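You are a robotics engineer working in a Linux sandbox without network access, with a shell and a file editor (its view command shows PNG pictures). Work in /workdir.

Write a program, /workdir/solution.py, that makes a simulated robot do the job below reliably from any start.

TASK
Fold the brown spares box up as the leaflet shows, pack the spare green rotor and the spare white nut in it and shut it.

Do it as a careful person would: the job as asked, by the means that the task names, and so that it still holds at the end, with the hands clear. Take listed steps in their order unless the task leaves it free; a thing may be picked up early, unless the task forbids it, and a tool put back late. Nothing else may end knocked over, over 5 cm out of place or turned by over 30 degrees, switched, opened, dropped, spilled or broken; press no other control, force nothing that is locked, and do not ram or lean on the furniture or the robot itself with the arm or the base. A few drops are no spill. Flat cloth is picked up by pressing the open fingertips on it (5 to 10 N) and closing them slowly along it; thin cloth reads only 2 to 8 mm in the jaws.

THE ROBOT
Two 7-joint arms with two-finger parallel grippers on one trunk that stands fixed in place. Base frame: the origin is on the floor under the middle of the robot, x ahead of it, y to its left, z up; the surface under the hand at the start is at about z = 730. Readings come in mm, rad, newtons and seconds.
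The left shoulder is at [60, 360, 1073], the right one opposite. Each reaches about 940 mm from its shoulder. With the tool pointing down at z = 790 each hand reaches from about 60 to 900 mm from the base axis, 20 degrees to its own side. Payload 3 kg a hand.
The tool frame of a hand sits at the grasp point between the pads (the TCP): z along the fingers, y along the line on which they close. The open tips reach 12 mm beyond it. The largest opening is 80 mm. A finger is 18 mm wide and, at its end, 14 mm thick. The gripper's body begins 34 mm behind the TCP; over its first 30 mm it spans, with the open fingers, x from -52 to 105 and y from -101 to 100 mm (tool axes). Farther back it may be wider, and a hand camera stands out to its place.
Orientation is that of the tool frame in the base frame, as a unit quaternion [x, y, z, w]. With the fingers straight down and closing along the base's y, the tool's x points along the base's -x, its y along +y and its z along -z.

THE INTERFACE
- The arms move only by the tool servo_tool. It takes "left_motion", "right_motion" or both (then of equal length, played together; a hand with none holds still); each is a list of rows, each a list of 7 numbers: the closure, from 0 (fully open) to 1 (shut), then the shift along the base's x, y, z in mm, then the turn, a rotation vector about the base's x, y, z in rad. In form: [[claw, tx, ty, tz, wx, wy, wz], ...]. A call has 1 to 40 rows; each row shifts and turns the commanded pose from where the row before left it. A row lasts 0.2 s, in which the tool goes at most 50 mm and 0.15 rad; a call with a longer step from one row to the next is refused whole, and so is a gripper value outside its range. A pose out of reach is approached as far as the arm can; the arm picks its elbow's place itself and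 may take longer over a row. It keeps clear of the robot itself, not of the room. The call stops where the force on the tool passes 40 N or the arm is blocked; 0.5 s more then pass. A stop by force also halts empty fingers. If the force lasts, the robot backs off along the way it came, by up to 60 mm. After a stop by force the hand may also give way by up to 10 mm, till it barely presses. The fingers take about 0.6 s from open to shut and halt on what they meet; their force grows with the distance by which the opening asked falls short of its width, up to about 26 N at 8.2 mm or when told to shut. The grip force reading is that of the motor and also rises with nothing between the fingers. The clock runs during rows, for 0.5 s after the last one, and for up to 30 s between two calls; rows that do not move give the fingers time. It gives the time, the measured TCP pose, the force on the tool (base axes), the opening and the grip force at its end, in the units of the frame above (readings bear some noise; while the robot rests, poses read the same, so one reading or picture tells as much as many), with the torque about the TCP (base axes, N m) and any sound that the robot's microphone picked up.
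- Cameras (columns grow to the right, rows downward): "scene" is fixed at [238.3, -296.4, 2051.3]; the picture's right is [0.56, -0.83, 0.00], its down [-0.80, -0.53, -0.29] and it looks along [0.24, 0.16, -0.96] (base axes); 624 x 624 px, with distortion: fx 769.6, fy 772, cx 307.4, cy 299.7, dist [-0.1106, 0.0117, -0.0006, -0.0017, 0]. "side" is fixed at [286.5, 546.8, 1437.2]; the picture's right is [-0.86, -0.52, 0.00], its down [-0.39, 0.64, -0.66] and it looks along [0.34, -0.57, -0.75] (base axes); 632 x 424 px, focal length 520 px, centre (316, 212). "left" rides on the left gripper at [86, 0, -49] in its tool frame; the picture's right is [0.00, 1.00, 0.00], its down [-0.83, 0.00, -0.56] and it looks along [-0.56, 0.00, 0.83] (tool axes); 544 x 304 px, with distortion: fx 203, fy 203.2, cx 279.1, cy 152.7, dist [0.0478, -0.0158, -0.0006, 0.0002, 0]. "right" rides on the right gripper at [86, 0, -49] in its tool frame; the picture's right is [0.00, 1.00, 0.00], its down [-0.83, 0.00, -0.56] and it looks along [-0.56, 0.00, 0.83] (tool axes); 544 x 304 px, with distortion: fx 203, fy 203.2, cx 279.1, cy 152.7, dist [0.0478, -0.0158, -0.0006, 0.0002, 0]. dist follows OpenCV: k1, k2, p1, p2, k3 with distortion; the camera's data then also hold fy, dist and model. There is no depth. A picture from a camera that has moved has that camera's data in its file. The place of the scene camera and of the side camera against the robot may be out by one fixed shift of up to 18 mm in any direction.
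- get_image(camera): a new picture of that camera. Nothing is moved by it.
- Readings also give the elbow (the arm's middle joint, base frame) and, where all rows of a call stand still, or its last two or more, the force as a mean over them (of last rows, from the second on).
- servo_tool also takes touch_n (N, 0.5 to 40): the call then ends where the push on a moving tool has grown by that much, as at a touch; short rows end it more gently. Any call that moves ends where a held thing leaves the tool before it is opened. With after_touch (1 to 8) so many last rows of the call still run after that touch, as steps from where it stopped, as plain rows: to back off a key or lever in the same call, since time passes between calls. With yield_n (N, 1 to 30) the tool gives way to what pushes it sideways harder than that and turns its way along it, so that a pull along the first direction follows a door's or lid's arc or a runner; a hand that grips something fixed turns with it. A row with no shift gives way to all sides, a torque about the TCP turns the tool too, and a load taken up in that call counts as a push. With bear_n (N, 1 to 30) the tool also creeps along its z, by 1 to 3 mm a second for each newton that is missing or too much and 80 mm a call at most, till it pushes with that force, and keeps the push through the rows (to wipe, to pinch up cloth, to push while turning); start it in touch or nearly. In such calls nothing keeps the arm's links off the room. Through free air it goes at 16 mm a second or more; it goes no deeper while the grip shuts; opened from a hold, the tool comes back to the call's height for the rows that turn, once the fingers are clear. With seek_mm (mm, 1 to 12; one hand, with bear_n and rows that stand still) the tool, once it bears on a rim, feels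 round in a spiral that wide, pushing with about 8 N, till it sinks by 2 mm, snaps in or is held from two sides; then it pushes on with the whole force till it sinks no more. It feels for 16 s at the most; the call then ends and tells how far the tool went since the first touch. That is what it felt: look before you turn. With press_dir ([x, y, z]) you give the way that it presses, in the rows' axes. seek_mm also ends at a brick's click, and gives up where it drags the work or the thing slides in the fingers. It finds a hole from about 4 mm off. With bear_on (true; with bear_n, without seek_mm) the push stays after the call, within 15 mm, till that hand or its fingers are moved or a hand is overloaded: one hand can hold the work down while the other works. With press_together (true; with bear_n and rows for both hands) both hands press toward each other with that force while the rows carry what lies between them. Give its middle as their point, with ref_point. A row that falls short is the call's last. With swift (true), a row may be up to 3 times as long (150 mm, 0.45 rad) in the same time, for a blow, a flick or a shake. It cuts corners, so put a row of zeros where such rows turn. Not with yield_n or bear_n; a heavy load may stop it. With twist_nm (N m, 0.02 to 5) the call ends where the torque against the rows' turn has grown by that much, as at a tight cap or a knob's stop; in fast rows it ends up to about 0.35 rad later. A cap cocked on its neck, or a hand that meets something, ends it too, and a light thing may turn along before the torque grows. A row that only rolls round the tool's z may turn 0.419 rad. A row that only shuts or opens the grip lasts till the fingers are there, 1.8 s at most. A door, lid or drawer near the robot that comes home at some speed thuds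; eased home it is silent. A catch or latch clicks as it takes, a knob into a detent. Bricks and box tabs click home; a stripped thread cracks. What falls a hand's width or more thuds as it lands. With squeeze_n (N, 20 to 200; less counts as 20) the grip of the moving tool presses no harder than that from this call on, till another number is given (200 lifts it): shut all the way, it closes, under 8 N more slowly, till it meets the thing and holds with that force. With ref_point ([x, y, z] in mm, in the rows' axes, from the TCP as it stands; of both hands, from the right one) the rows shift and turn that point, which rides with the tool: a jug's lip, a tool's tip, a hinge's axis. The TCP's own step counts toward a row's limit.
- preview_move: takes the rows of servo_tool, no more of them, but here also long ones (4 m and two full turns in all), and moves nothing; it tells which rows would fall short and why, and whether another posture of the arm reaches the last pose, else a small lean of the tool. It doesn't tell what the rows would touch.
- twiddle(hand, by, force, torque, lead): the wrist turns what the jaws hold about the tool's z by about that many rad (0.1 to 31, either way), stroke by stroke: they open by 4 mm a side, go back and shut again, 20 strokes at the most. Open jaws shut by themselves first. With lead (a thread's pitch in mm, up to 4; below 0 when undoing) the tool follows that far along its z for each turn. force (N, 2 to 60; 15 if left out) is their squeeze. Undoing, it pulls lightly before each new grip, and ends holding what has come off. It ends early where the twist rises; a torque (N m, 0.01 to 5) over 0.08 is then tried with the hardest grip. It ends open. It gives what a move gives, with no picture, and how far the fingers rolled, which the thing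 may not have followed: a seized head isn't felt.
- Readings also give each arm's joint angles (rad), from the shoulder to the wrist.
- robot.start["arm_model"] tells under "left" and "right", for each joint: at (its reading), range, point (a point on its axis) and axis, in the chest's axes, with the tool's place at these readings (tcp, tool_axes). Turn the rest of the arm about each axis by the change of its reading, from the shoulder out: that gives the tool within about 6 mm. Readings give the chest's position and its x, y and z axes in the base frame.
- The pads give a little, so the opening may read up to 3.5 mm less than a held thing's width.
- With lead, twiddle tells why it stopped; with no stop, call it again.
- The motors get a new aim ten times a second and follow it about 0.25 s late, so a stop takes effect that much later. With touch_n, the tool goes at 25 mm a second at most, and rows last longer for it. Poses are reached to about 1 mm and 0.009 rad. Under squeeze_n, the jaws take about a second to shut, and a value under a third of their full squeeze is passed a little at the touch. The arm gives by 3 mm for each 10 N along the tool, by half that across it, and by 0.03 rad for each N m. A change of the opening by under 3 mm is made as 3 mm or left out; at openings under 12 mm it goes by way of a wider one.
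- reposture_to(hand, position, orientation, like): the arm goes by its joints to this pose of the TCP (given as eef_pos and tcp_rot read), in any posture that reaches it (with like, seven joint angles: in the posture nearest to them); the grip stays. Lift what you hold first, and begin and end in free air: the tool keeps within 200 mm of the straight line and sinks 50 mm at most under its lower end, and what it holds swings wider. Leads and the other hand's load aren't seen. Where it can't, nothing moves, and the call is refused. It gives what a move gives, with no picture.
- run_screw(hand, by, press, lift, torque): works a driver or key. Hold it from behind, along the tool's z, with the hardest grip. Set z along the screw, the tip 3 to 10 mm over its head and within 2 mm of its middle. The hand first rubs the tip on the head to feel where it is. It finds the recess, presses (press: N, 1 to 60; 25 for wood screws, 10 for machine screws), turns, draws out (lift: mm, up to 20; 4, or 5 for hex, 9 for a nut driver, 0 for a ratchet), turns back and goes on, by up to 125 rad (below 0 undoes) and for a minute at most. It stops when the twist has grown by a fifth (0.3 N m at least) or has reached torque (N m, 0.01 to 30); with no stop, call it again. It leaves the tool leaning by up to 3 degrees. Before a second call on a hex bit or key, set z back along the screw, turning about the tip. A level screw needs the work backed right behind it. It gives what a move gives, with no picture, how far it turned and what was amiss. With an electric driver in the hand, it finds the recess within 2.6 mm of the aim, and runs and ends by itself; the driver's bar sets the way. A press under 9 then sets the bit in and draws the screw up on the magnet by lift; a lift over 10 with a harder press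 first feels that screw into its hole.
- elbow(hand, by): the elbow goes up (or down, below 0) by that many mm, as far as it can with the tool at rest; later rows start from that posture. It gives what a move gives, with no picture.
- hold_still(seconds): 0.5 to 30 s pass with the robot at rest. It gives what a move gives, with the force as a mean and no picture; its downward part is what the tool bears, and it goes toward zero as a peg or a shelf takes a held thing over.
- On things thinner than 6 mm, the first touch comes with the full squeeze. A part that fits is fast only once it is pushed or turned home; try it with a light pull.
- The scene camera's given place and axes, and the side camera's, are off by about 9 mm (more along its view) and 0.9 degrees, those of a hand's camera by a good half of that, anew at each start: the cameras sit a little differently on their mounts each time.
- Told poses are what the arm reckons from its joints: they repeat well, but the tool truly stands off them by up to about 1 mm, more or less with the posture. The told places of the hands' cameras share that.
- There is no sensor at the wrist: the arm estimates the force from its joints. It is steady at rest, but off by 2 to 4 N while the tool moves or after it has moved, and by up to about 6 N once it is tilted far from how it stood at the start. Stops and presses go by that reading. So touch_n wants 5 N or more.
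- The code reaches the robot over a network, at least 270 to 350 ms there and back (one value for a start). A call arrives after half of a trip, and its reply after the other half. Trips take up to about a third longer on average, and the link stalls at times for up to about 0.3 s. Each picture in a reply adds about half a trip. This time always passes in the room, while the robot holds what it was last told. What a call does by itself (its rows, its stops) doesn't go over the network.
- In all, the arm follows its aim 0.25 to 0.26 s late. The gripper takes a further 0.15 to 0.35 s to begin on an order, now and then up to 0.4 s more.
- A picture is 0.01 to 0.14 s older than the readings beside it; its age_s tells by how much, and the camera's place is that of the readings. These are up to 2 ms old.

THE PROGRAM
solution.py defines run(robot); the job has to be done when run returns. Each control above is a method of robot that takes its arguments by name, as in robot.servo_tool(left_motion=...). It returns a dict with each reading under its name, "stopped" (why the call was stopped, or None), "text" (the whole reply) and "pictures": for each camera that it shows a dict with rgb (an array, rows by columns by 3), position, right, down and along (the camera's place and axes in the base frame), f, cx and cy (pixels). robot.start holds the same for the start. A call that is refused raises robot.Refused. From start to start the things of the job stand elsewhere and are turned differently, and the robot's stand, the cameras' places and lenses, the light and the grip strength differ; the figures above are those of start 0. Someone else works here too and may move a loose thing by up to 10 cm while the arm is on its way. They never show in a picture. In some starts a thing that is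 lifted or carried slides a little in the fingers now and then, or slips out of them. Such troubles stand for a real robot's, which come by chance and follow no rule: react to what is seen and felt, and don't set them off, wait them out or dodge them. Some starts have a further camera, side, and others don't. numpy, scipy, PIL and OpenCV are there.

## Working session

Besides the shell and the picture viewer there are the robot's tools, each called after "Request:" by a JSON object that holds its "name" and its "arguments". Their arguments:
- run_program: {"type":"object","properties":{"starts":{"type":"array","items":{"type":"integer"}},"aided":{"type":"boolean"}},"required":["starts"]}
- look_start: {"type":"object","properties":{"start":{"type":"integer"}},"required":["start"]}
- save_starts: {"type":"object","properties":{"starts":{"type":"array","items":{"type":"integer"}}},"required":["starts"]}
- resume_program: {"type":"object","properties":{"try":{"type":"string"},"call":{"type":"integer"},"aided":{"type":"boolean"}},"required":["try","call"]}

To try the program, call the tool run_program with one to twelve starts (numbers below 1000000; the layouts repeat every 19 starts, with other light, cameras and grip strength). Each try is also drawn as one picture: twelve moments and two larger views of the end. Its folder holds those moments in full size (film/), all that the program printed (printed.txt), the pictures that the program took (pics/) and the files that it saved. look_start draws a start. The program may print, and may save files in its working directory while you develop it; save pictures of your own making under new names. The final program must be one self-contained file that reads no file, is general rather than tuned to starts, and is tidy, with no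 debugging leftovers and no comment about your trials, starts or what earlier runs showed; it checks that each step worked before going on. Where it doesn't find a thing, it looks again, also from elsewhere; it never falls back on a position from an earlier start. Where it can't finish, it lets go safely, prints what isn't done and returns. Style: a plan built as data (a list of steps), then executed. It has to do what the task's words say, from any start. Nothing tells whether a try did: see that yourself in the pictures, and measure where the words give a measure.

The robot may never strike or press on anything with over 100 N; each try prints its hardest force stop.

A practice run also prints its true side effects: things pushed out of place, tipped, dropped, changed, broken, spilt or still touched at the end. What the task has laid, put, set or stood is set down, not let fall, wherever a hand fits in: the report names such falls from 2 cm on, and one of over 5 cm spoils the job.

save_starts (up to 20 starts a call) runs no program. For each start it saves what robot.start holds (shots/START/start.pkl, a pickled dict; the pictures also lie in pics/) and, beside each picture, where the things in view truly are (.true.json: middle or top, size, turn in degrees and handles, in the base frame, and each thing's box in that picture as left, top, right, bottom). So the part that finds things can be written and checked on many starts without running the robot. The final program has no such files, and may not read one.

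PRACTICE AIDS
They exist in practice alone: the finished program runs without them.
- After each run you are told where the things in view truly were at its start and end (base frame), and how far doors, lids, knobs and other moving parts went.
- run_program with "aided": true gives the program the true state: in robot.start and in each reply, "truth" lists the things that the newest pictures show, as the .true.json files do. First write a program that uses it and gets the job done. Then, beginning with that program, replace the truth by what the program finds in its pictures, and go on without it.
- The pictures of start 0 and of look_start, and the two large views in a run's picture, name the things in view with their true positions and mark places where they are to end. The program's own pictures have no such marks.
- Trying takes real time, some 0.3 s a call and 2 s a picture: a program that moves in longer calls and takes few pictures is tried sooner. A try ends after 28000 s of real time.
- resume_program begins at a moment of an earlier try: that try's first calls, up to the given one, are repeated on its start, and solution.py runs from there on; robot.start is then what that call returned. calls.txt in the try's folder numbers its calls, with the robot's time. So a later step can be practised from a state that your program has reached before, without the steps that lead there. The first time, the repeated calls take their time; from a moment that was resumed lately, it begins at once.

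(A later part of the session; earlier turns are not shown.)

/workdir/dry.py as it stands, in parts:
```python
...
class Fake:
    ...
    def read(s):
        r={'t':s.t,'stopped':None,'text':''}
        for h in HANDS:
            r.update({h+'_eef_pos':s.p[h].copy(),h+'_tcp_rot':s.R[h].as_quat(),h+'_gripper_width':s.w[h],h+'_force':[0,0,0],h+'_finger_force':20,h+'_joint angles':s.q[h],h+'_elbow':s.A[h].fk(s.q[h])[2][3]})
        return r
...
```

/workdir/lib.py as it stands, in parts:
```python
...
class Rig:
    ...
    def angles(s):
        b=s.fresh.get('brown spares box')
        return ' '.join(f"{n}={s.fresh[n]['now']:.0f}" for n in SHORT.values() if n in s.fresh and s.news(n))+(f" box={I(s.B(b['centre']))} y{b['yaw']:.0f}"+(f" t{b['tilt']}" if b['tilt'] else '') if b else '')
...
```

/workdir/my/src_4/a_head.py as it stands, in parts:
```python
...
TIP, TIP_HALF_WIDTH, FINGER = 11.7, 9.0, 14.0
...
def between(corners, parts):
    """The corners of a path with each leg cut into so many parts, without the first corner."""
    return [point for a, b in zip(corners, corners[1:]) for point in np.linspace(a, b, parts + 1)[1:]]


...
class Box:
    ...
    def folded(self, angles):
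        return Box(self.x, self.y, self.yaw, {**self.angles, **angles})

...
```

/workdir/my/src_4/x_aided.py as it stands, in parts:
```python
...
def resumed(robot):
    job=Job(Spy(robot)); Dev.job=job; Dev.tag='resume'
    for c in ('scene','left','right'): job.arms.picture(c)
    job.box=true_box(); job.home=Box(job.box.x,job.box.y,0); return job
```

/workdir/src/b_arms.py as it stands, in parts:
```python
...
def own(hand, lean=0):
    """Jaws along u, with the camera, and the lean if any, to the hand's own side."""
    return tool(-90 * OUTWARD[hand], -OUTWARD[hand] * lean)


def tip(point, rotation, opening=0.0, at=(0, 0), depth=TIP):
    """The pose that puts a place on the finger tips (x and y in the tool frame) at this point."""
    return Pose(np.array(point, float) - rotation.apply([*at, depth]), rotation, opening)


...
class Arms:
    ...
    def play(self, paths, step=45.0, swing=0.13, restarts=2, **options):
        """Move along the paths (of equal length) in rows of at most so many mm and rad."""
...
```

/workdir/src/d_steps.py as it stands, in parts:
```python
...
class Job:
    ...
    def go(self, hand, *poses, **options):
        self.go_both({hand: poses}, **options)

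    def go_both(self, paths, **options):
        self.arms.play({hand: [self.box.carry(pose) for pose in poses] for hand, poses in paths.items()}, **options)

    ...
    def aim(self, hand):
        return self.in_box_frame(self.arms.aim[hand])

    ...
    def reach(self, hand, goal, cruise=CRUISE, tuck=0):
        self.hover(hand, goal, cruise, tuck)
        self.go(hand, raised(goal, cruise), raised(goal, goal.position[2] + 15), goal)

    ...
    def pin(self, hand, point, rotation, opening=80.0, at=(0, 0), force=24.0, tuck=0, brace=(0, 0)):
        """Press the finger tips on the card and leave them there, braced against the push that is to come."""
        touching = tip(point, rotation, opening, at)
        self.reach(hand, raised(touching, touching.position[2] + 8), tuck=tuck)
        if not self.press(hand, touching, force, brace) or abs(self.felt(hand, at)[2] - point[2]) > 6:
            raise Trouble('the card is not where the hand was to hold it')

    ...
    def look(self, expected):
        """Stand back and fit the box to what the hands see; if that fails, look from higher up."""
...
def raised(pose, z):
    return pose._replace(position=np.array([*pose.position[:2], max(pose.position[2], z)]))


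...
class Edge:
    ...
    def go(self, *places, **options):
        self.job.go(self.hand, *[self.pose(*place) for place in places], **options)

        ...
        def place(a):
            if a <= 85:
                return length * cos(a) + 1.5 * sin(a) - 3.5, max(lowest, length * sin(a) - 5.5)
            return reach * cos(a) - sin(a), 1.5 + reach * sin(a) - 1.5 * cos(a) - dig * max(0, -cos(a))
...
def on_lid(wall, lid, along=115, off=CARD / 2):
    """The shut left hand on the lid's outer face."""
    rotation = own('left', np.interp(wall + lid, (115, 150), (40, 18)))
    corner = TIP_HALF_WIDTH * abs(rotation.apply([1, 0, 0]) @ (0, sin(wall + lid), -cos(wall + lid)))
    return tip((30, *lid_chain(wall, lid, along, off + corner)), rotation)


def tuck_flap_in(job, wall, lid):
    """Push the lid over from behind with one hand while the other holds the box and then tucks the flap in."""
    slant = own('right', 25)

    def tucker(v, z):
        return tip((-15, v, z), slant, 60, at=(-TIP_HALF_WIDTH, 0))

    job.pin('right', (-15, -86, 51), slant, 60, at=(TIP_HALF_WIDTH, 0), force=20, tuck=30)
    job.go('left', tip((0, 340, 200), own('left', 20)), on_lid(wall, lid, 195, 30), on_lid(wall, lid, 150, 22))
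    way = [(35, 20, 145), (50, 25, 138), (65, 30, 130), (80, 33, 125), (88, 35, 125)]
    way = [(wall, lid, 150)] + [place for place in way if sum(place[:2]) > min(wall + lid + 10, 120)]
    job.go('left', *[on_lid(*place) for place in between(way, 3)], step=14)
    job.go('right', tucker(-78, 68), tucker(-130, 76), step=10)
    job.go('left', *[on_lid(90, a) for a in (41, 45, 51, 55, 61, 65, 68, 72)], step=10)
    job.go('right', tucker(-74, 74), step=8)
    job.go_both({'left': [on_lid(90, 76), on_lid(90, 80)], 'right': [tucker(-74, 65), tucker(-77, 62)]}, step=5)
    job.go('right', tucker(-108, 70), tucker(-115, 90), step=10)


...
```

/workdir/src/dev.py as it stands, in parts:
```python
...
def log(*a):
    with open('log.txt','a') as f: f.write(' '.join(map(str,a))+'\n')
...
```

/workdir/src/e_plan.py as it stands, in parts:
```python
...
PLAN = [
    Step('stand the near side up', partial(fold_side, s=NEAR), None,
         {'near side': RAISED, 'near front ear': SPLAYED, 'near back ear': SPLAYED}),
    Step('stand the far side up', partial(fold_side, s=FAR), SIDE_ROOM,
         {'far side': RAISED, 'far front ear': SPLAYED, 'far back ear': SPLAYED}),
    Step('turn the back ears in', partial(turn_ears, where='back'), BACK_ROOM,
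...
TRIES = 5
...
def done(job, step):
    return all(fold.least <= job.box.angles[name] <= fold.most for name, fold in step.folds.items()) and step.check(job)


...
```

Request:
{"name": "resume_program", "arguments": {"try": "118_start56", "call": 292, "aided": true}}

```text
start 56: the program ran to its end; ended at 710 s after 31 calls; force stops 1, the hardest at 40 N; side effects: none; picture: runs/119_start56/film.png
truly, at the start (base frame, mm): brown spares box middle [582.0, -29.0, 731.0], turned 32.0 degrees; spare green rotor middle [496.0, -350.0, 746.0], turned 123.0 degrees; brown spares box inside top [581.0, -27.0, 733.0], turned 32.0 degrees; spare white nut middle [592.0, -351.0, 743.0], turned 93.0 degrees; brown spares box back wall middle [521.0, 67.0, 731.0], turned to -0.0 degrees (shut 90.0, open 0.0); brown spares box left side middle [480.0, -93.0, 731.0], turned to 0.0 degrees (shut 90.0, open 0.0); brown spares box right side middle [684.0, 36.0, 731.0], turned to 0.0 degrees (shut 90.0, open 0.0); brown spares box left back ear middle [420.0, 3.0, 731.0], turned to 0.0 degrees (shut 90.0, open 0.0); brown spares box front wall middle [642.0, -125.0, 731.0], turned to -0.0 degrees (shut 90.0, open 0.0); brown spares box right back ear middle [624.0, 131.0, 731.0], turned to 0.0 degrees (shut 90.0, open 0.0); grey tray middle [530.0, -354.0, 735.0], turned 93.0 degrees; brown spares box wall top middle [657.0, -148.0, 731.0], turned to -0.0 degrees (shut 90.0, open 0.0); brown spares box lid middle [464.0, 159.0, 731.0], turned to 0.0 degrees (shut 90.0, open 0.0); brown spares box left front ear middle [541.0, -190.0, 731.0], turned to -0.0 degrees (shut 90.0, open 0.0); brown spares box right front ear middle [745.0, -62.0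, 731.0], turned to -0.0 degrees (shut 90.0, open 0.0); brown spares box inner wall middle [671.0, -171.0, 731.0], turned to -0.0 degrees (shut 90.0, open 0.0)
truly, at the end (base frame, mm): brown spares box middle [529.0, 14.0, 731.0], turned -5.0 degrees; spare green rotor middle [494.0, 15.0, 745.0], turned 159.0 degrees; brown spares box inside top [529.0, 16.0, 733.0], turned -5.0 degrees; spare white nut middle [585.0, 7.0, 742.0], turned 127.0 degrees; brown spares box wall top middle [522.0, -71.0, 780.0], turned to 81.1 degrees (shut 90.0, open 0.0); brown spares box front wall middle [521.0, -75.0, 756.0], turned to 89.5 degrees (shut 90.0, open 0.0); brown spares box inner wall middle [522.0, -68.0, 757.0], turned to 98.0 degrees (shut 90.0, open 0.0); brown spares box lid middle [537.0, 111.0, 850.0], turned to 53.3 degrees (shut 90.0, open 0.0); brown spares box lid flap middle [535.0, 86.0, 951.0], turned to -7.0 degrees (shut 90.0, open 0.0); brown spares box left lid wing middle [444.0, 100.0, 849.0], turned to 90.5 degrees (shut 90.0, open 0.0); brown spares box right lid wing middle [627.0, 85.0, 849.0], turned to 90.6 degrees (shut 90.0, open 0.0); brown spares box back wall middle [537.0, 118.0, 750.0], turned to 51.8 degrees (shut 90.0, open 0.0); brown spares box right side middle [625.0, 6.0, 756.0], turned to 89.1 degrees (shut 90.0, open 0.0); brown spares box left side middle [432.0, 22.0, 756.0], turned to 89.1 degrees (shut 90.0, open 0.0); brown spares box left back ear middle [466.0, 106.0, 756.0], turned to 88.0 degrees (shut 90.0, open 0.0); brown spares box right back ear middle [606.0, 96.0, 756.0], turned to 86.7 degrees (shut 90.0, open 0.0)
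truly, parts that move: brown spares box back wall turns from 90 (shut) to 0 (open) degrees: -0 at the start, -0 to 90.7 on the way, 51.8 at the end; brown spares box left side turns from 90 (shut) to 0 (open) degrees: 0 at the start, 0 to 89.1 on the way, 89.1 at the end; brown spares box right side turns from 90 (shut) to 0 (open) degrees: 0 at the start, 0 to 89.1 on the way, 89.1 at the end; brown spares box left back ear turns from 90 (shut) to 0 (open) degrees: 0 at the start, 0 to 92.9 on the way, 88 at the end; brown spares box front wall turns from 90 (shut) to 0 (open) degrees: -0 at the start, -0 to 90.6 on the way, 89.5 at the end; brown spares box right back ear turns from 90 (shut) to 0 (open) degrees: 0 at the start, 0 to 92.7 on the way, 86.7 at the end; brown spares box wall top turns from 90 (shut) to 0 (open) degrees: -0 at the start, -0 to 81.1 on the way, 81.1 at the end; brown spares box lid turns from 90 (shut) to 0 (open) degrees: 0 at the start, 0 to 90.9 on the way, 53.3 at the end
```

```bash
cd /workdir; C=190 my/G 119 "^== retry" 1,50
```

```text
== retry
[663] reach  R -15,-86,74 e 0,0,0 F 0,1,1 w60.1 | FW=90 WT=81 IW=98 BW=50 LID=47 FL=39 RS=89 RF=90 RB=87 RW=91 LS=89 LF=90 LB=88 LW=91
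[665] press  R -16,-88,66 e 1,1,9 F -1,4,25 w59.8 |
[668] run  L 30,152,76 e 0,-1,0 F -1,2,1 w29.5 |
[669] run  L 31,133,70 e 1,0,0 F 0,3,0 | box=0,0 y0 t1
[671] run  L 30,107,77 e 0,-1,1 F 2,5,-1 | BW=69 LID=51 box=0,0 y0 t1
[672] run  L 30,84,77 e 0,-1,2 F 2,1,2 | BW=84 LID=60 RB=89 box=0,0 y0 t1
[673] run  L 30,78,78 e 0,1,2 F 2,3,2 | BW=90 LID=52 LB=90 R:cube-FL-2
[675] run  L 32,74,80 e 2,5,1 F 1,14,4 (r F -2,0,25) | RB=92 LB=93 box=1,-2 y-0 t1 R:cube-FL-0
[676] run  L 31,54,92 e 1,12,-2 F 0,3,0 (r F 2,-1,5) STOP4l 40 N | BW=86 LID=57 FL=36 RB=89 LB=89 box=2,-8 y-1 R:cube-FL-2
[678] run  R -14,-93,66 e 3,-4,9 F 3,-9,29 w60.1 | box=2,-8 y-1 R:cube-FL-2
[679] run  L 32,47,94 e 2,4,0 F 2,12,0 | BW=91 LID=54 FL=21 RB=93 LB=93 box=2,-8 y-1 R:cube-FL-2
[681] run  L 30,-6,120 e 0,0,-1 F 0,5,0 | LID=58 FL=-4 RB=90 LB=90 box=2,-8 y-1 R:cube-FL-2
[684] run  (l F 0,1,0) R -16,-142,83 e -1,1,0 F 1,1,-1 w60.1 | BW=86 LID=63 FL=17 box=2,-9 y-3
[685] run  L 30,-11,111 e 0,0,-1 F -1,1,0 | BW=85 LID=70 box=2,-10 y-3
[686] run  L 31,-14,105 e 1,0,-1 F -1,2,0 | LID=73 box=2,-10 y-3
[687] run  L 30,-17,97 e 0,-1,-1 F -1,0,0 | LID=76 box=2,-10 y-3
[690] run  R -16,-86,81 e -1,1,0 F 1,-2,0 w60.1 | LID=80 FL=-9 box=-2,22 y-0
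[691] run  L 30,-21,83 e 0,-1,0 F 0,0,5 R -16,-89,68 e -1,1,-1 F 2,1,-2 w60.1 | BW=87 LID=85 FL=-21 box=-2,23 y-0
[694] run  R -16,-127,96 e -1,1,0 F 1,1,0 w60.1 | FL=4 box=-2,23 y-0
[696] run  L 31,-23,66 e 1,-1,5 F -3,5,15 | LID=91 FL=-33 box=-2,23 y-0
[698] run  L 30,-23,89 e 0,-1,-1 F 1,3,-1 | LID=82 FL=-7 box=-2,23 y-1
>> at 529,12 y-4.8 err -0.4,-2.0,-0.1 BW=51(52) LID=52(53) q0.99 clicks 0
done? False
```

```bash
cd /workdir; python3 - <<'EOF'
p='src/d_steps.py'; s=open(p).read()
a=s.index("def tuck_flap_in(job"); 
s=s[:a]+'''def push_lid_over(job, wall, lid):
    """Push from behind till the back wall stands; a lid that is creased already has to be pushed near its hinge."""
    if lid < 20:
        lean, way = 25, [(35, 20, 145), (50, 25, 138), (65, 30, 130), (80, 33, 125), (88, 35, 125)]
        way = [(wall, lid, 150)] + [place for place in way if sum(place[:2]) > min(wall + lid + 10, 120)]
    else:
        lean, way = 36, [(wall, lid, 22), (88, lid + 4, 20), (90, 53, 30), (90, 54, 60), (90, 56, 115)]
    job.pin('right', (-15, -86, 51), own('right', lean), 60, at=(TIP_HALF_WIDTH, 0), force=20, tuck=30)
    job.go('left', tip((0, 340, 200), own('left', 20)), on_lid(wall, lid, way[0][2] + 45, 30), on_lid(*way[0], 22))
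    job.go('left', *[on_lid(*place) for place in between(way, 3)], step=14)
    return way[-1][1]


def tuck_flap_in(job, lid):
    """The left hand lowers the lid while the right one lets go of the box and turns the flap in."""
    def tucker(v, z):
        return tip((-15, v, z), own('right', 25), 60, at=(-TIP_HALF_WIDTH, 0))
    held = job.aim('right')
    job.go('right', raised(held, held.position[2] + 18), tucker(-130, 76), step=10)
    job.go('left', *[on_lid(90, a) for a in (41, 45, 51, 55, 61, 65, 68, 72) if a > lid], step=10, restarts=0)
    job.go('right', tucker(-74, 74), step=8)
    job.go_both({'left': [on_lid(90, 76), on_lid(90, 80)], 'right': [tucker(-74, 65), tucker(-77, 62)]}, step=5)
    job.go('right', tucker(-108, 70), tucker(-115, 90), step=10)


def shut_lid(job):
    wall, lid = job.box.angles['back wall'], job.box.angles['lid']
    if wall + lid < 166:
        tuck_flap_in(job, push_lid_over(job, wall, lid))
    else:
        job.reach('left', on_lid(90, 74))
    job.go('left', *[on_lid(90, a) for a in (84, 87, 90, 92)], step=5)
    job.go('left', raised(job.aim('left'), 90), step=5)
'''
open(p,'w').write(s)
EOF
cat > src/t.py <<'EOF'
def run(robot):
    job=resumed(robot,'114_start56')
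    wall, lid = job.box.angles['back wall'], job.box.angles['lid']
    log('== interrupted')
    push_lid_over(job,wall,lid)
    held = job.aim('right')
    job.go('right', raised(held, held.position[2] + 18), tip((-15,-130,76),own('right',25),60,at=(-9,0)), step=10)
    job.go('left', *[on_lid(90, a) for a in (41, 45, 51, 55, 61, 65, 68, 72)], step=10)
    job.look({'back wall':89,'lid':92})
    global TRIES; TRIES=1
    play(job,11)
EOF
./B t
```

```text
(no output)
```

Request:
{"name": "resume_program", "arguments": {"try": "114_start56", "call": 274, "aided": true}}

```text
start 56: the program ran to its end; ended at 679 s after 27 calls; force stops 1, the hardest at 42 N; side effects: none; picture: runs/120_start56/film.png
truly, at the start (base frame, mm): brown spares box middle [582.0, -29.0, 731.0], turned 32.0 degrees; spare green rotor middle [496.0, -350.0, 746.0], turned 123.0 degrees; brown spares box inside top [581.0, -27.0, 733.0], turned 32.0 degrees; spare white nut middle [592.0, -351.0, 743.0], turned 93.0 degrees; brown spares box back wall middle [521.0, 67.0, 731.0], turned to -0.0 degrees (shut 90.0, open 0.0); brown spares box left side middle [480.0, -93.0, 731.0], turned to 0.0 degrees (shut 90.0, open 0.0); brown spares box right side middle [684.0, 36.0, 731.0], turned to 0.0 degrees (shut 90.0, open 0.0); brown spares box left back ear middle [420.0, 3.0, 731.0], turned to 0.0 degrees (shut 90.0, open 0.0); brown spares box front wall middle [642.0, -125.0, 731.0], turned to -0.0 degrees (shut 90.0, open 0.0); brown spares box right back ear middle [624.0, 131.0, 731.0], turned to 0.0 degrees (shut 90.0, open 0.0); grey tray middle [530.0, -354.0, 735.0], turned 93.0 degrees; brown spares box wall top middle [657.0, -148.0, 731.0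], turned to -0.0 degrees (shut 90.0, open 0.0); brown spares box lid middle [464.0, 159.0, 731.0], turned to 0.0 degrees (shut 90.0, open 0.0); brown spares box left front ear middle [541.0, -190.0, 731.0], turned to -0.0 degrees (shut 90.0, open 0.0); brown spares box right front ear middle [745.0, -62.0, 731.0], turned to -0.0 degrees (shut 90.0, open 0.0); brown spares box inner wall middle [671.0, -171.0, 731.0], turned to -0.0 degrees (shut 90.0, open 0.0)
truly, at the end (base frame, mm): brown spares box middle [529.0, -48.0, 731.0], turned -8.0 degrees; spare green rotor middle [495.0, -44.0, 745.0], turned 156.0 degrees; brown spares box inside top [529.0, -46.0, 733.0], turned -8.0 degrees; spare white nut middle [584.0, -55.0, 742.0], turned 125.0 degrees; brown spares box wall top middle [517.0, -133.0, 780.0], turned to 80.8 degrees (shut 90.0, open 0.0); brown spares box inner wall middle [518.0, -129.0, 757.0], turned to 98.3 degrees (shut 90.0, open 0.0); brown spares box front wall middle [517.0, -136.0, 756.0], turned to 89.5 degrees (shut 90.0, open 0.0); brown spares box lid flap middle [546.0, 85.0, 943.0], turned to 68.7 degrees (shut 90.0, open 0.0); brown spares box lid middle [547.0, 87.0, 850.0], turned to 32.4 degrees (shut 90.0, open 0.0); brown spares box right side middle [625.0, -61.0, 756.0], turned to 88.8 degrees (shut 90.0, open 0.0); brown spares box left side middle [433.0, -35.0, 756.0], turned to 88.9 degrees (shut 90.0, open 0.0); brown spares box left lid wing middle [453.0, 82.0, 856.0], turned to 90.8 degrees (shut 90.0, open 0.0); brown spares box right lid wing middle [635.0, 58.0, 856.0], turned to 91.0 degrees (shut 90.0, open 0.0); brown spares box right back ear middle [610.0, 30.0, 756.0], turned to 86.6 degrees (shut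 90.0, open 0.0); brown spares box left back ear middle [471.0, 47.0, 756.0], turned to 88.1 degrees (shut 90.0, open 0.0); brown spares box back wall middle [543.0, 57.0, 749.0], turned to 47.5 degrees (shut 90.0, open 0.0)
truly, parts that move: brown spares box back wall turns from 90 (shut) to 0 (open) degrees: -0 at the start, -0 to 90.5 on the way, 47.5 at the end; brown spares box left side turns from 90 (shut) to 0 (open) degrees: 0 at the start, 0 to 88.9 on the way, 88.9 at the end; brown spares box right side turns from 90 (shut) to 0 (open) degrees: 0 at the start, 0 to 88.8 on the way, 88.8 at the end; brown spares box left back ear turns from 90 (shut) to 0 (open) degrees: 0 at the start, 0 to 92.5 on the way, 88.1 at the end; brown spares box front wall turns from 90 (shut) to 0 (open) degrees: -0 at the start, -0 to 89.7 on the way, 89.5 at the end; brown spares box right back ear turns from 90 (shut) to 0 (open) degrees: 0 at the start, 0 to 91 on the way, 86.6 at the end; brown spares box wall top turns from 90 (shut) to 0 (open) degrees: -0 at the start, -0 to 80.8 on the way, 80.8 at the end; brown spares box lid turns from 90 (shut) to 0 (open) degrees: 0 at the start, 0 to 69.9 on the way, 32.4 at the end
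While trying to shut the lid: stopped in row 16 (left hand): the force on the tool passed its limit at 42 N (the readings are from after the stop); the commanded pose is now the measured one
END could not shut the lid
```

```bash
cd /workdir; C=190 my/G 120 "^== interr" 1,50
```

```text
== interrupted
[625] reach  R -15,-83,73 e 0,0,0 F 1,0,0 w59.8 | FW=90 WT=81 IW=98 BW=27 LID=7 FL=68 RS=89 RF=90 RW=91 LS=89 LF=90 LB=88 LW=91
[626] press  R -16,-83,66 e 1,1,9 F -1,4,21 w59.8 |
[629] push_lid_over  L 30,281,91 e 0,0,0 F 0,1,0 w34.9 |
[636] push_lid_over  L 29,33,167 e -1,0,0 F 1,3,-1 (r F 1,0,19) | BW=90 LID=32 box=0,0 y0 t1
[638] run  R -16,-142,83 e -1,1,0 F 0,2,0 w59.8 | LID=30 RB=90 box=0,-5 y-1
[641] run  L 29,-16,97 e -1,0,0 F 1,2,0 | LID=70 box=-1,-12 y-2
>> at 530,-16 y-4.2 err 0.3,-1.7,-0.2 BW=46(46) LID=28(32) q0.96 clicks 0
== shut the lid
[660] reach  R -16,-86,74 e -1,0,0 F 1,1,0 w60.1 | BW=46 box=0,2 y0
[661] press  R -16,-86,66 e 1,1,8 F 1,4,24 w59.8 | box=0,2 y0
[664] push_lid_over  L 30,165,58 e 0,0,0 F 0,2,1 w19.4 | box=0,2 y0
[668] push_lid_over  L 36,56,108 e 6,56,-20 F 0,4,-1 (r F 2,2,5) STOP16l 42 N | BW=82 LID=47 FL=70 RB=91 LB=92 box=3,-15 y-2
!! While trying to shut the lid: STOP16l 42 N (the readings are from after the stop); the commanded pose is now the measured one
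>> at 529,-50 y-7.1 err -0.1,-1.7,0.5 BW=46(48) LID=33(32) q0.93 clicks 0
!! END could not shut the lid
```

```bash
cd /workdir; python3 - <<'EOF'
p='src/d_steps.py'; s=open(p).read()
a=s.index("def push_lid_over(job"); b=s.index("def tuck_flap_in(job")
s=s[:a]+'''def push_lid_over(job, wall, lid):
    """Push from behind till the back wall stands; a lid that is creased already has to be pushed near its hinge."""
    if lid < 20:
        job.pin('right', (-15, -86, 51), own('right', 25), 60, at=(TIP_HALF_WIDTH, 0), force=20, tuck=30)
        way = [(35, 20, 145), (50, 25, 138), (65, 30, 130), (80, 33, 125), (88, 35, 125)]
        way = [(wall, lid, 150)] + [place for place in way if sum(place[:2]) > min(wall + lid + 10, 120)]
    else:
        job.reach('right', tip((-15, -96, 42), own('right', 30), 60, at=(-TIP_HALF_WIDTH, 0)), tuck=30)
        way = [(wall, lid, 22), (90, lid + 8, 20), (92, 50, 30), (92, 52, 60), (92, 53, 115)]
    job.go('left', tip((0, 340, 200), own('left', 20)), on_lid(wall, lid, way[0][2] + 45, 30), on_lid(*way[0], 22))
    job.go('left', *[on_lid(*place) for place in between(way, 3)], step=14)
    return way[-1][1]


'''+s[b:]
open(p,'w').write(s)
EOF
cat > src/t.py <<'EOF'
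def run(robot):
    job=resumed(robot,'114_start56')
    job.box=job.box.folded({'back wall':46,'lid':28})
    global TRIES; TRIES=1
    play(job,11)
EOF
./B t; awk '$2>645 && $2<658' runs/120*/calls.txt
```

```text
286 645.7 s reposture_to
287 647.9 s reposture_to
288 649.9 s servo_tool
289 650.2 s get_image
290 650.7 s get_image
291 657.3 s reposture_to
```

Request:
{"name": "resume_program", "arguments": {"try": "120_start56", "call": 290, "aided": true}}

```text
start 56: the program ran to its end; ended at 690 s after 20 calls; force stops 0; side effects: none; picture: runs/121_start56/film.png
truly, at the start (base frame, mm): brown spares box middle [582.0, -29.0, 731.0], turned 32.0 degrees; spare green rotor middle [496.0, -350.0, 746.0], turned 123.0 degrees; brown spares box inside top [581.0, -27.0, 733.0], turned 32.0 degrees; spare white nut middle [592.0, -351.0, 743.0], turned 93.0 degrees; brown spares box back wall middle [521.0, 67.0, 731.0], turned to -0.0 degrees (shut 90.0, open 0.0); brown spares box left side middle [480.0, -93.0, 731.0], turned to 0.0 degrees (shut 90.0, open 0.0); brown spares box right side middle [684.0, 36.0, 731.0], turned to 0.0 degrees (shut 90.0, open 0.0); brown spares box left back ear middle [420.0, 3.0, 731.0], turned to 0.0 degrees (shut 90.0, open 0.0); brown spares box front wall middle [642.0, -125.0, 731.0], turned to -0.0 degrees (shut 90.0, open 0.0); brown spares box right back ear middle [624.0, 131.0, 731.0], turned to 0.0 degrees (shut 90.0, open 0.0); grey tray middle [530.0, -354.0, 735.0], turned 93.0 degrees; brown spares box wall top middle [657.0, -148.0, 731.0], turned to -0.0 degrees (shut 90.0, open 0.0); brown spares box lid middle [464.0, 159.0, 731.0], turned to 0.0 degrees (shut 90.0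, open 0.0); brown spares box left front ear middle [541.0, -190.0, 731.0], turned to -0.0 degrees (shut 90.0, open 0.0); brown spares box right front ear middle [745.0, -62.0, 731.0], turned to -0.0 degrees (shut 90.0, open 0.0); brown spares box inner wall middle [671.0, -171.0, 731.0], turned to -0.0 degrees (shut 90.0, open 0.0)
truly, at the end (base frame, mm): brown spares box inside top [530.0, -10.0, 733.0], turned -4.0 degrees; brown spares box wall top middle [524.0, -97.0, 780.0], turned to 80.6 degrees (shut 90.0, open 0.0); brown spares box front wall middle [523.0, -101.0, 756.0], turned to 89.5 degrees (shut 90.0, open 0.0); brown spares box inner wall middle [524.0, -94.0, 757.0], turned to 98.4 degrees (shut 90.0, open 0.0); brown spares box lid flap middle [524.0, -89.0, 754.0], turned to 86.3 degrees (shut 90.0, open 0.0); brown spares box lid middle [531.0, -5.0, 777.0], turned to 93.6 degrees (shut 90.0, open 0.0); brown spares box left lid wing middle [439.0, -1.0, 758.0], turned to 90.7 degrees (shut 90.0, open 0.0); brown spares box right side middle [627.0, -19.0, 756.0], turned to 89.5 degrees (shut 90.0, open 0.0); brown spares box left side middle [434.0, -4.0, 756.0], turned to 89.5 degrees (shut 90.0, open 0.0); brown spares box back wall middle [537.0, 78.0, 756.0], turned to 88.3 degrees (shut 90.0, open 0.0); grey tray middle [530.0, -354.0, 735.0], turned 93.0 degrees; spares box leaflet middle [898.0, 32.0, 863.0], turned -78.0 degrees; blue shorts middle [952.0, 383.0, 763.0], its own corners (two of the hem, then the upper outer ends) [[1004.0, 374.0, 731.0], [999.0, 491.0, 731.0], [891.0, 506.0, 733.0], [864.0, 356.0, 733.0]], the middle of its top edge [935.0, 461.0, 731.0], 18% lying open
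truly, parts that move: brown spares box back wall turns from 90 (shut) to 0 (open) degrees: -0 at the start, -0 to 90.5 on the way, 88.3 at the end; brown spares box left side turns from 90 (shut) to 0 (open) degrees: 0 at the start, 0 to 89.5 on the way, 89.5 at the end; brown spares box right side turns from 90 (shut) to 0 (open) degrees: 0 at the start, 0 to 89.5 on the way, 89.5 at the end; brown spares box left back ear turns from 90 (shut) to 0 (open) degrees: 0 at the start, 0 to 90.6 on the way, 90.4 at the end; brown spares box front wall turns from 90 (shut) to 0 (open) degrees: -0 at the start, -0 to 89.5 on the way, 89.5 at the end; brown spares box right back ear turns from 90 (shut) to 0 (open) degrees: 0 at the start, 0 to 90.6 on the way, 90.5 at the end; brown spares box wall top turns from 90 (shut) to 0 (open) degrees: -0 at the start, -0 to 80.8 on the way, 80.6 at the end; brown spares box lid turns from 90 (shut) to 0 (open) degrees: 0 at the start, 0 to 93.6 on the way, 93.6 at the end
```

```bash
cd /workdir; C=190 my/G 121 "^== shut" 1,50
```

```text
== shut the lid
[658] reach  R -15,-110,48 e 0,0,0 F 1,1,1 w60.1 | FW=90 WT=81 IW=98 BW=46 LID=32 FL=68 RS=89 RF=90 RB=87 RW=91 LS=89 LF=90 LB=88 LW=91
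[661] push_lid_over  L 30,165,58 e 0,0,0 F 0,1,-1 w19.4 |
[665] push_lid_over  L 30,0,130 e 0,0,0 F -2,2,1 | BW=90 LID=54 RB=90 LB=90 box=0,-5 y-0
[667] tuck_flap_in  R -16,-143,83 e -1,0,0 F 1,3,-1 w60.1 | box=-1,-6 y-1
[669] tuck_flap_in  L 30,-16,98 e 0,0,0 F -1,1,1 | LID=71 box=0,-8 y-1
[672] tuck_flap_in  R -15,-88,82 e 0,0,1 F 2,-1,0 w60.1 | BW=89 LID=74 FL=102
[674] tuck_flap_in  L 30,-21,85 e 0,0,1 F 2,2,4 R -15,-89,69 e 0,1,1 F 1,1,1 w60.1 | LID=81 FL=94 box=-1,3 y-0
[676] tuck_flap_in  R -15,-128,97 e 0,0,0 F 1,0,-1 w60.1 | LID=83 box=0,2 y-0
[678] shut_lid  L 31,-23,62 e 1,0,1 F 0,2,3 | LID=94 FL=86 box=0,2 y-0
[680] shut_lid  L 30,-22,90 e 0,0,0 F 1,1,1 | box=0,2 y-0
>> at 529,-14 y-4.4 err -0.9,-1.6,0.1 BW=85(88) LID=96(94) q0.91 clicks 0
```

```bash
cd /workdir; cat > src/t.py <<'EOF'
def run(robot):
    job=resumed(robot,'114_start44')
    wall, lid = job.box.angles['back wall'], job.box.angles['lid']
    log('== ajar')
    tuck_flap_in(job,push_lid_over(job,wall,lid))
    job.look({'back wall':89,'lid':92}); log('done?',done(job,PLAN[11]))
    global TRIES; TRIES=1
    play(job,11)
EOF
./B t
```

```text
(no output)
```

Request:
{"name": "resume_program", "arguments": {"try": "114_start44", "call": 297, "aided": true}}

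```text
start 44: the program crashed; ended at 671 s after 7 calls; force stops 1, the hardest at 40 N; side effects: spares box roll is still touched; picture: runs/122_start44/film.png
truly, at the start (base frame, mm): brown spares box middle [511.0, 91.0, 731.0], turned -6.0 degrees; spare green rotor middle [403.0, -259.0, 746.0], turned 165.0 degrees; brown spares box inside top [511.0, 93.0, 733.0], turned -6.0 degrees; spare white nut middle [475.0, -195.0, 743.0], turned 135.0 degrees; brown spares box back wall middle [522.0, 204.0, 731.0], turned to -0.0 degrees (shut 90.0, open 0.0); brown spares box right back ear middle [642.0, 191.0, 731.0], turned to 0.0 degrees (shut 90.0, open 0.0); brown spares box lid middle [533.0, 312.0, 731.0], turned to 0.0 degrees (shut 90.0, open 0.0); brown spares box right lid wing middle [644.0, 303.0, 731.0], turned to 0.0 degrees (shut 90.0, open 0.0); grey tray middle [431.0, -239.0, 735.0], turned 135.0 degrees; brown spares box right side middle [631.0, 79.0, 731.0], turned to 0.0 degrees (shut 90.0, open 0.0); brown spares box left back ear middle [402.0, 216.0, 731.0], turned to 0.0 degrees (shut 90.0, open 0.0); yellow t-shirt middle [829.0, -353.0, 765.0], its own corners (two of the hem, then the upper outer ends) [[910.0, -358.0, 732.0], [834.0, -376.0, 731.0], [813.0, -255.0, 731.0], [890.0, -426.0, 733.0]], the middle of its top edge [737.0, -300.0, 732.0], 17% lying open; brown spares box left lid wing middle [424.0, 326.0, 731.0], turned to 0.0 degrees (shut 90.0, open 0.0); brown spares box left side middle [391.0, 104.0, 731.0], turned to 0.0 degrees (shut 90.0, open 0.0); brown spares box lid flap middle [544.0, 414.0, 731.0], turned to 0.0 degrees (shut 90.0, open 0.0); brown spares box inner wall middle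 [494.0, -75.0, 731.0], turned to -0.0 degrees (shut 90.0, open 0.0)
truly, at the end (base frame, mm): brown spares box middle [533.0, 17.0, 731.0], turned -1.0 degrees; spare green rotor middle [498.0, 18.0, 745.0], turned 168.0 degrees; brown spares box inside top [533.0, 19.0, 733.0], turned -1.0 degrees; spare white nut middle [588.0, 14.0, 742.0], turned 135.0 degrees; brown spares box wall top middle [532.0, -69.0, 780.0], turned to 78.9 degrees (shut 90.0, open 0.0); brown spares box inner wall middle [532.0, -65.0, 757.0], turned to 100.0 degrees (shut 90.0, open 0.0); brown spares box front wall middle [532.0, -72.0, 756.0], turned to 89.5 degrees (shut 90.0, open 0.0); brown spares box left front ear middle [464.0, -68.0, 756.0], turned to 89.6 degrees (shut 90.0, open 0.0); brown spares box right front ear middle [600.0, -70.0, 756.0], turned to 89.6 degrees (shut 90.0, open 0.0); brown spares box left side middle [436.0, 19.0, 756.0], turned to 88.8 degrees (shut 90.0, open 0.0); brown spares box lid flap middle [537.0, 292.0, 855.0], turned to 68.3 degrees (shut 90.0, open 0.0); brown spares box right side middle [630.0, 16.0, 756.0], turned to 88.8 degrees (shut 90.0, open 0.0); brown spares box lid middle [536.0, 222.0, 794.0], turned to 4.5 degrees (shut 90.0, open 0.0); brown spares box right lid wing middle [628.0, 215.0, 812.0], turned to 90.9 degrees (shut 90.0, open 0.0); brown spares box left back ear middle [464.0, 105.0, 756.0], turned to 87.4 degrees (shut 90.0, open 0.0); brown spares box right back ear middle [605.0, 103.0, 756.0], turned to 87.1 degrees (shut 90.0, open 0.0)
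truly, parts that move: brown spares box back wall turns from 90 (shut) to 0 (open) degrees: -0 at the start, -0 to 81.9 on the way, 28 at the end; brown spares box right back ear turns from 90 (shut) to 0 (open) degrees: 0 at the start, 0 to 88.9 on the way, 87.1 at the end; brown spares box lid turns from 90 (shut) to 0 (open) degrees: 0 at the start, 0 to 19.5 on the way, 4.5 at the end; brown spares box right lid wing turns from 90 (shut) to 0 (open) degrees: 0 at the start, 0 to 172 on the way, 90.9 at the end; brown spares box right side turns from 90 (shut) to 0 (open) degrees: 0 at the start, 0 to 88.8 on the way, 88.8 at the end; brown spares box left back ear turns from 90 (shut) to 0 (open) degrees: 0 at the start, 0 to 88.9 on the way, 87.4 at the end; brown spares box left lid wing turns from 90 (shut) to 0 (open) degrees: 0 at the start, 0 to 172 on the way, 90.9 at the end; brown spares box left side turns from 90 (shut) to 0 (open) degrees: 0 at the start, 0 to 88.8 on the way, 88.8 at the end
Traceback (most recent call last):
  File "solution.py", line 1304, in run
    tuck_flap_in(job,push_lid_over(job,wall,lid))
                     ~~~~~~~~~~~~~^^^^^^^^^^^^^^
  File "solution.py", line 1079, in push_lid_over
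    job.go('left', tip((0, 340, 200), own('left', 20)), on_lid(wall, lid, way[0][2] + 45, 30), on_lid(*way[0], 22))
    ~~~~~~^^^^^^^^^^^^^^^^^^^^^^^^^^^^^^^^^^^^^^^^^^^^^^^^^^^^^^^^^^^^^^^^^^^^^^^^^^^^^^^^^^^^^^^^^^^^^^^^^^^^^^^^^
  File "solution.py", line 619, in go
    self.go_both({hand: poses}, **options)
    ~~~~~~~~~~~~^^^^^^^^^^^^^^^^^^^^^^^^^^
  File "solution.py", line 622, in go_both
    self.arms.play({hand: [self.box.carry(pose) for pose in poses] for hand, poses in paths.items()}, **options)
    ~~~~~~~~~~~~~~^^^^^^^^^^^^^^^^^^^^^^^^^^^^^^^^^^^^^^^^^^^^^^^^^^^^^^^^^^^^^^^^^^^^^^^^^^^^^^^^^^^^^^^^^^^^^^
  File "solution.py", line 280, in play
    self.recover(paths, restarts, 'squeeze_n' not in options if 'left the tool' in stopped else step <= 12)
    ~~~~~~~~~~~~^^^^^^^^^^^^^^^^^^^^^^^^^^^^^^^^^^^^^^^^^^^^^^^^^^^^^^^^^^^^^^^^^^^^^^^^^^^^^^^^^^^^^^^^^^^
  File "solution.py", line 306, in recover
    raise Trouble(stopped)
<run_path>.Trouble: stopped in row 9 (left hand): the force on the tool passed its limit at 40 N (the readings are from after the stop); the commanded pose is now the measured one
```

```bash
cd /workdir; C=170 my/G 122 "^== ajar" 1,50
```

```text
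== ajar
[666] reach  R -15,-83,74 e 0,0,1 F 1,1,0 w59.7 | FW=90 WT=79 IW=100 LID=6 FL=68 RS=89 RF=90 RW=91 LS=89 LF=90 LB=88 LW=91
[668] press  R -16,-84,66 e 1,0,9 F 1,3,20 w59.8 |
[671] push_lid_over  L 27,341,20 e -3,44,23 F -2,-1,6 w23.5 (r F 1,1,1) STOP9l 40 N | RB=87
```

```bash
cd /workdir; sed -i "s/    wall, lid = job.box.angles\['back wall'\], job.box.angles\['lid'\]/    job.look({'back wall':29,'lid':0}); wall, lid = job.box.angles['back wall'], job.box.angles['lid']/" src/t.py; ./B t
```

```text
(no output)
```

Request:
{"name": "resume_program", "arguments": {"try": "114_start44", "call": 297, "aided": true}}

```text
start 44: the program ran to its end; ended at 751 s after 42 calls; force stops 0; side effects: none; picture: runs/123_start44/film.png
truly, at the start (base frame, mm): brown spares box middle [511.0, 91.0, 731.0], turned -6.0 degrees; spare green rotor middle [403.0, -259.0, 746.0], turned 165.0 degrees; brown spares box inside top [511.0, 93.0, 733.0], turned -6.0 degrees; spare white nut middle [475.0, -195.0, 743.0], turned 135.0 degrees; brown spares box back wall middle [522.0, 204.0, 731.0], turned to -0.0 degrees (shut 90.0, open 0.0); brown spares box right back ear middle [642.0, 191.0, 731.0], turned to 0.0 degrees (shut 90.0, open 0.0); brown spares box lid middle [533.0, 312.0, 731.0], turned to 0.0 degrees (shut 90.0, open 0.0); brown spares box right lid wing middle [644.0, 303.0, 731.0], turned to 0.0 degrees (shut 90.0, open 0.0); grey tray middle [431.0, -239.0, 735.0], turned 135.0 degrees; brown spares box right side middle [631.0, 79.0, 731.0], turned to 0.0 degrees (shut 90.0, open 0.0); brown spares box left back ear middle [402.0, 216.0, 731.0], turned to 0.0 degrees (shut 90.0, open 0.0); yellow t-shirt middle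 [829.0, -353.0, 765.0], its own corners (two of the hem, then the upper outer ends) [[910.0, -358.0, 732.0], [834.0, -376.0, 731.0], [813.0, -255.0, 731.0], [890.0, -426.0, 733.0]], the middle of its top edge [737.0, -300.0, 732.0], 17% lying open; brown spares box left lid wing middle [424.0, 326.0, 731.0], turned to 0.0 degrees (shut 90.0, open 0.0); brown spares box left side middle [391.0, 104.0, 731.0], turned to 0.0 degrees (shut 90.0, open 0.0); brown spares box lid flap middle [544.0, 414.0, 731.0], turned to 0.0 degrees (shut 90.0, open 0.0); brown spares box inner wall middle [494.0, -75.0, 731.0], turned to -0.0 degrees (shut 90.0, open 0.0)
truly, at the end (base frame, mm): brown spares box inside top [534.0, 2.0, 733.0], turned -4.0 degrees; brown spares box wall top middle [528.0, -86.0, 780.0], turned to 78.9 degrees (shut 90.0, open 0.0); brown spares box front wall middle [528.0, -89.0, 756.0], turned to 89.5 degrees (shut 90.0, open 0.0); brown spares box inner wall middle [528.0, -82.0, 757.0], turned to 100.1 degrees (shut 90.0, open 0.0); brown spares box lid flap middle [528.0, -78.0, 754.0], turned to 86.1 degrees (shut 90.0, open 0.0); brown spares box lid middle [534.0, 7.0, 777.0], turned to 93.8 degrees (shut 90.0, open 0.0); grey tray middle [431.0, -239.0, 735.0], turned 135.0 degrees; brown spares box right lid wing middle [626.0, -2.0, 758.0], turned to 90.5 degrees (shut 90.0, open 0.0); brown spares box left lid wing middle [442.0, 10.0, 758.0], turned to 90.5 degrees (shut 90.0, open 0.0); brown spares box right side middle [630.0, -7.0, 756.0], turned to 89.5 degrees (shut 90.0, open 0.0); brown spares box left side middle [437.0, 7.0, 756.0], turned to 89.5 degrees (shut 90.0, open 0.0); brown spares box back wall middle [540.0, 90.0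, 756.0], turned to 88.0 degrees (shut 90.0, open 0.0); spares box leaflet middle [798.0, -10.0, 863.0], turned -102.0 degrees; blue shorts middle [852.0, 433.0, 763.0], its own corners (two of the hem, then the upper outer ends) [[904.0, 424.0, 731.0], [899.0, 541.0, 731.0], [791.0, 555.0, 733.0], [764.0, 406.0, 733.0]], the middle of its top edge [836.0, 511.0, 731.0], 18% lying open; yellow t-shirt middle [829.0, -353.0, 765.0], its own corners (two of the hem, then the upper outer ends) [[910.0, -358.0, 732.0], [834.0, -376.0, 731.0], [813.0, -255.0, 731.0], [890.0, -426.0, 733.0]], the middle of its top edge [737.0, -300.0, 732.0], 17% lying open
truly, parts that move: brown spares box back wall turns from 90 (shut) to 0 (open) degrees: -0 at the start, -0 to 90.5 on the way, 88 at the end; brown spares box right back ear turns from 90 (shut) to 0 (open) degrees: 0 at the start, 0 to 90.8 on the way, 90.4 at the end; brown spares box lid turns from 90 (shut) to 0 (open) degrees: 0 at the start, 0 to 93.8 on the way, 93.8 at the end; brown spares box right lid wing turns from 90 (shut) to 0 (open) degrees: 0 at the start, 0 to 90.9 on the way, 90.5 at the end; brown spares box right side turns from 90 (shut) to 0 (open) degrees: 0 at the start, 0 to 89.5 on the way, 89.5 at the end; brown spares box left back ear turns from 90 (shut) to 0 (open) degrees: 0 at the start, 0 to 90.7 on the way, 90.4 at the end; brown spares box left lid wing turns from 90 (shut) to 0 (open) degrees: 0 at the start, 0 to 90.9 on the way, 90.5 at the end; brown spares box left side turns from 90 (shut) to 0 (open) degrees: 0 at the start, 0 to 89.5 on the way, 89.5 at the end
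```

```bash
cd /workdir; C=170 my/G 123 "^== ajar" 1,50
```

```text
== ajar
[677] reach  R -15,-83,74 e 0,0,1 F 0,0,1 w59.7 | LB=88 box=-2,5 y0
[678] press  R -16,-83,65 e 1,1,7 F -1,1,18 w59.7 | box=-2,5 y0
[681] push_lid_over  L 30,283,86 e 0,0,0 F -2,3,1 w8.5 | BW=28 box=-2,5 y0
[688] push_lid_over  L 30,34,167 e 0,1,0 F -1,5,0 | LID=33 RB=90 box=-2,5 y0 t1
[690] tuck_flap_in  R -15,-143,83 e 0,0,1 F 1,1,-1 w59.7 | BW=90 LID=29 box=-3,-5 y-1
[694] tuck_flap_in  L 29,-16,99 e -1,1,1 F -2,2,2 | LID=69 box=-3,-11 y-2
[696] tuck_flap_in  R -16,-87,80 e -1,0,-1 F 1,-3,-1 w59.8 | FL=122 box=-3,-11 y-2
[698] tuck_flap_in  L 29,-19,85 e -1,1,2 F -1,6,4 R -15,-91,70 e 0,-1,1 F 0,-2,-2 w59.7 | LID=77 FL=124 box=-3,-9 y-2
[700] tuck_flap_in  (l F -1,3,1) R -15,-127,98 e 0,1,1 F 1,0,-1 w59.7 | LID=79 FL=95 box=-3,-9 y-2
>> at 534,-4 y-3.7 err 2.1,-1.8,-0.3 BW=49(50) LID=46(44) q0.92 clicks 0
done? False
== shut the lid
[719] reach  R -15,-110,48 e 0,0,0 F 1,0,1 w59.7 | BW=50 box=-2,2 y0
[722] push_lid_over  L 30,155,70 e 0,0,0 F -2,3,1 | box=-2,2 y0
[726] push_lid_over  L 30,-1,130 e 0,0,0 F -1,4,0 | BW=86 LID=60 RB=89 box=-1,-4 y-0
[729] tuck_flap_in  R -15,-143,83 e 0,0,0 F 1,-1,0 w59.7 | BW=84 LID=61 box=-1,-5 y-1
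[731] tuck_flap_in  L 30,-16,97 e 0,0,0 F -1,3,1 | BW=86 LID=76 box=-1,-6 y-1
[733] tuck_flap_in  R -15,-87,82 e 0,0,1 F 1,-2,1 w59.7 | LID=77 FL=94 LB=89 box=-1,2 y-0
[735] tuck_flap_in  L 30,-20,83 e 0,0,0 F -3,4,3 R -14,-90,69 e 1,0,0 F 1,1,1 w59.7 | LID=84 FL=91 box=0,4 y-0
[737] tuck_flap_in  R -15,-128,97 e 0,0,0 F 0,0,0 w59.7 | box=0,4 y-0
[740] shut_lid  L 30,-23,62 e 0,0,1 F -2,4,3 | BW=88 LID=94 FL=86 RB=91 LB=91 box=0,4 y-0
[742] shut_lid  L 30,-22,90 e 0,0,0 F -1,3,0 | box=0,4 y-0
>> at 533,-1 y-3.8 err -0.7,-1.5,0.2 BW=86(88) LID=94(94) q0.88 clicks 0
```

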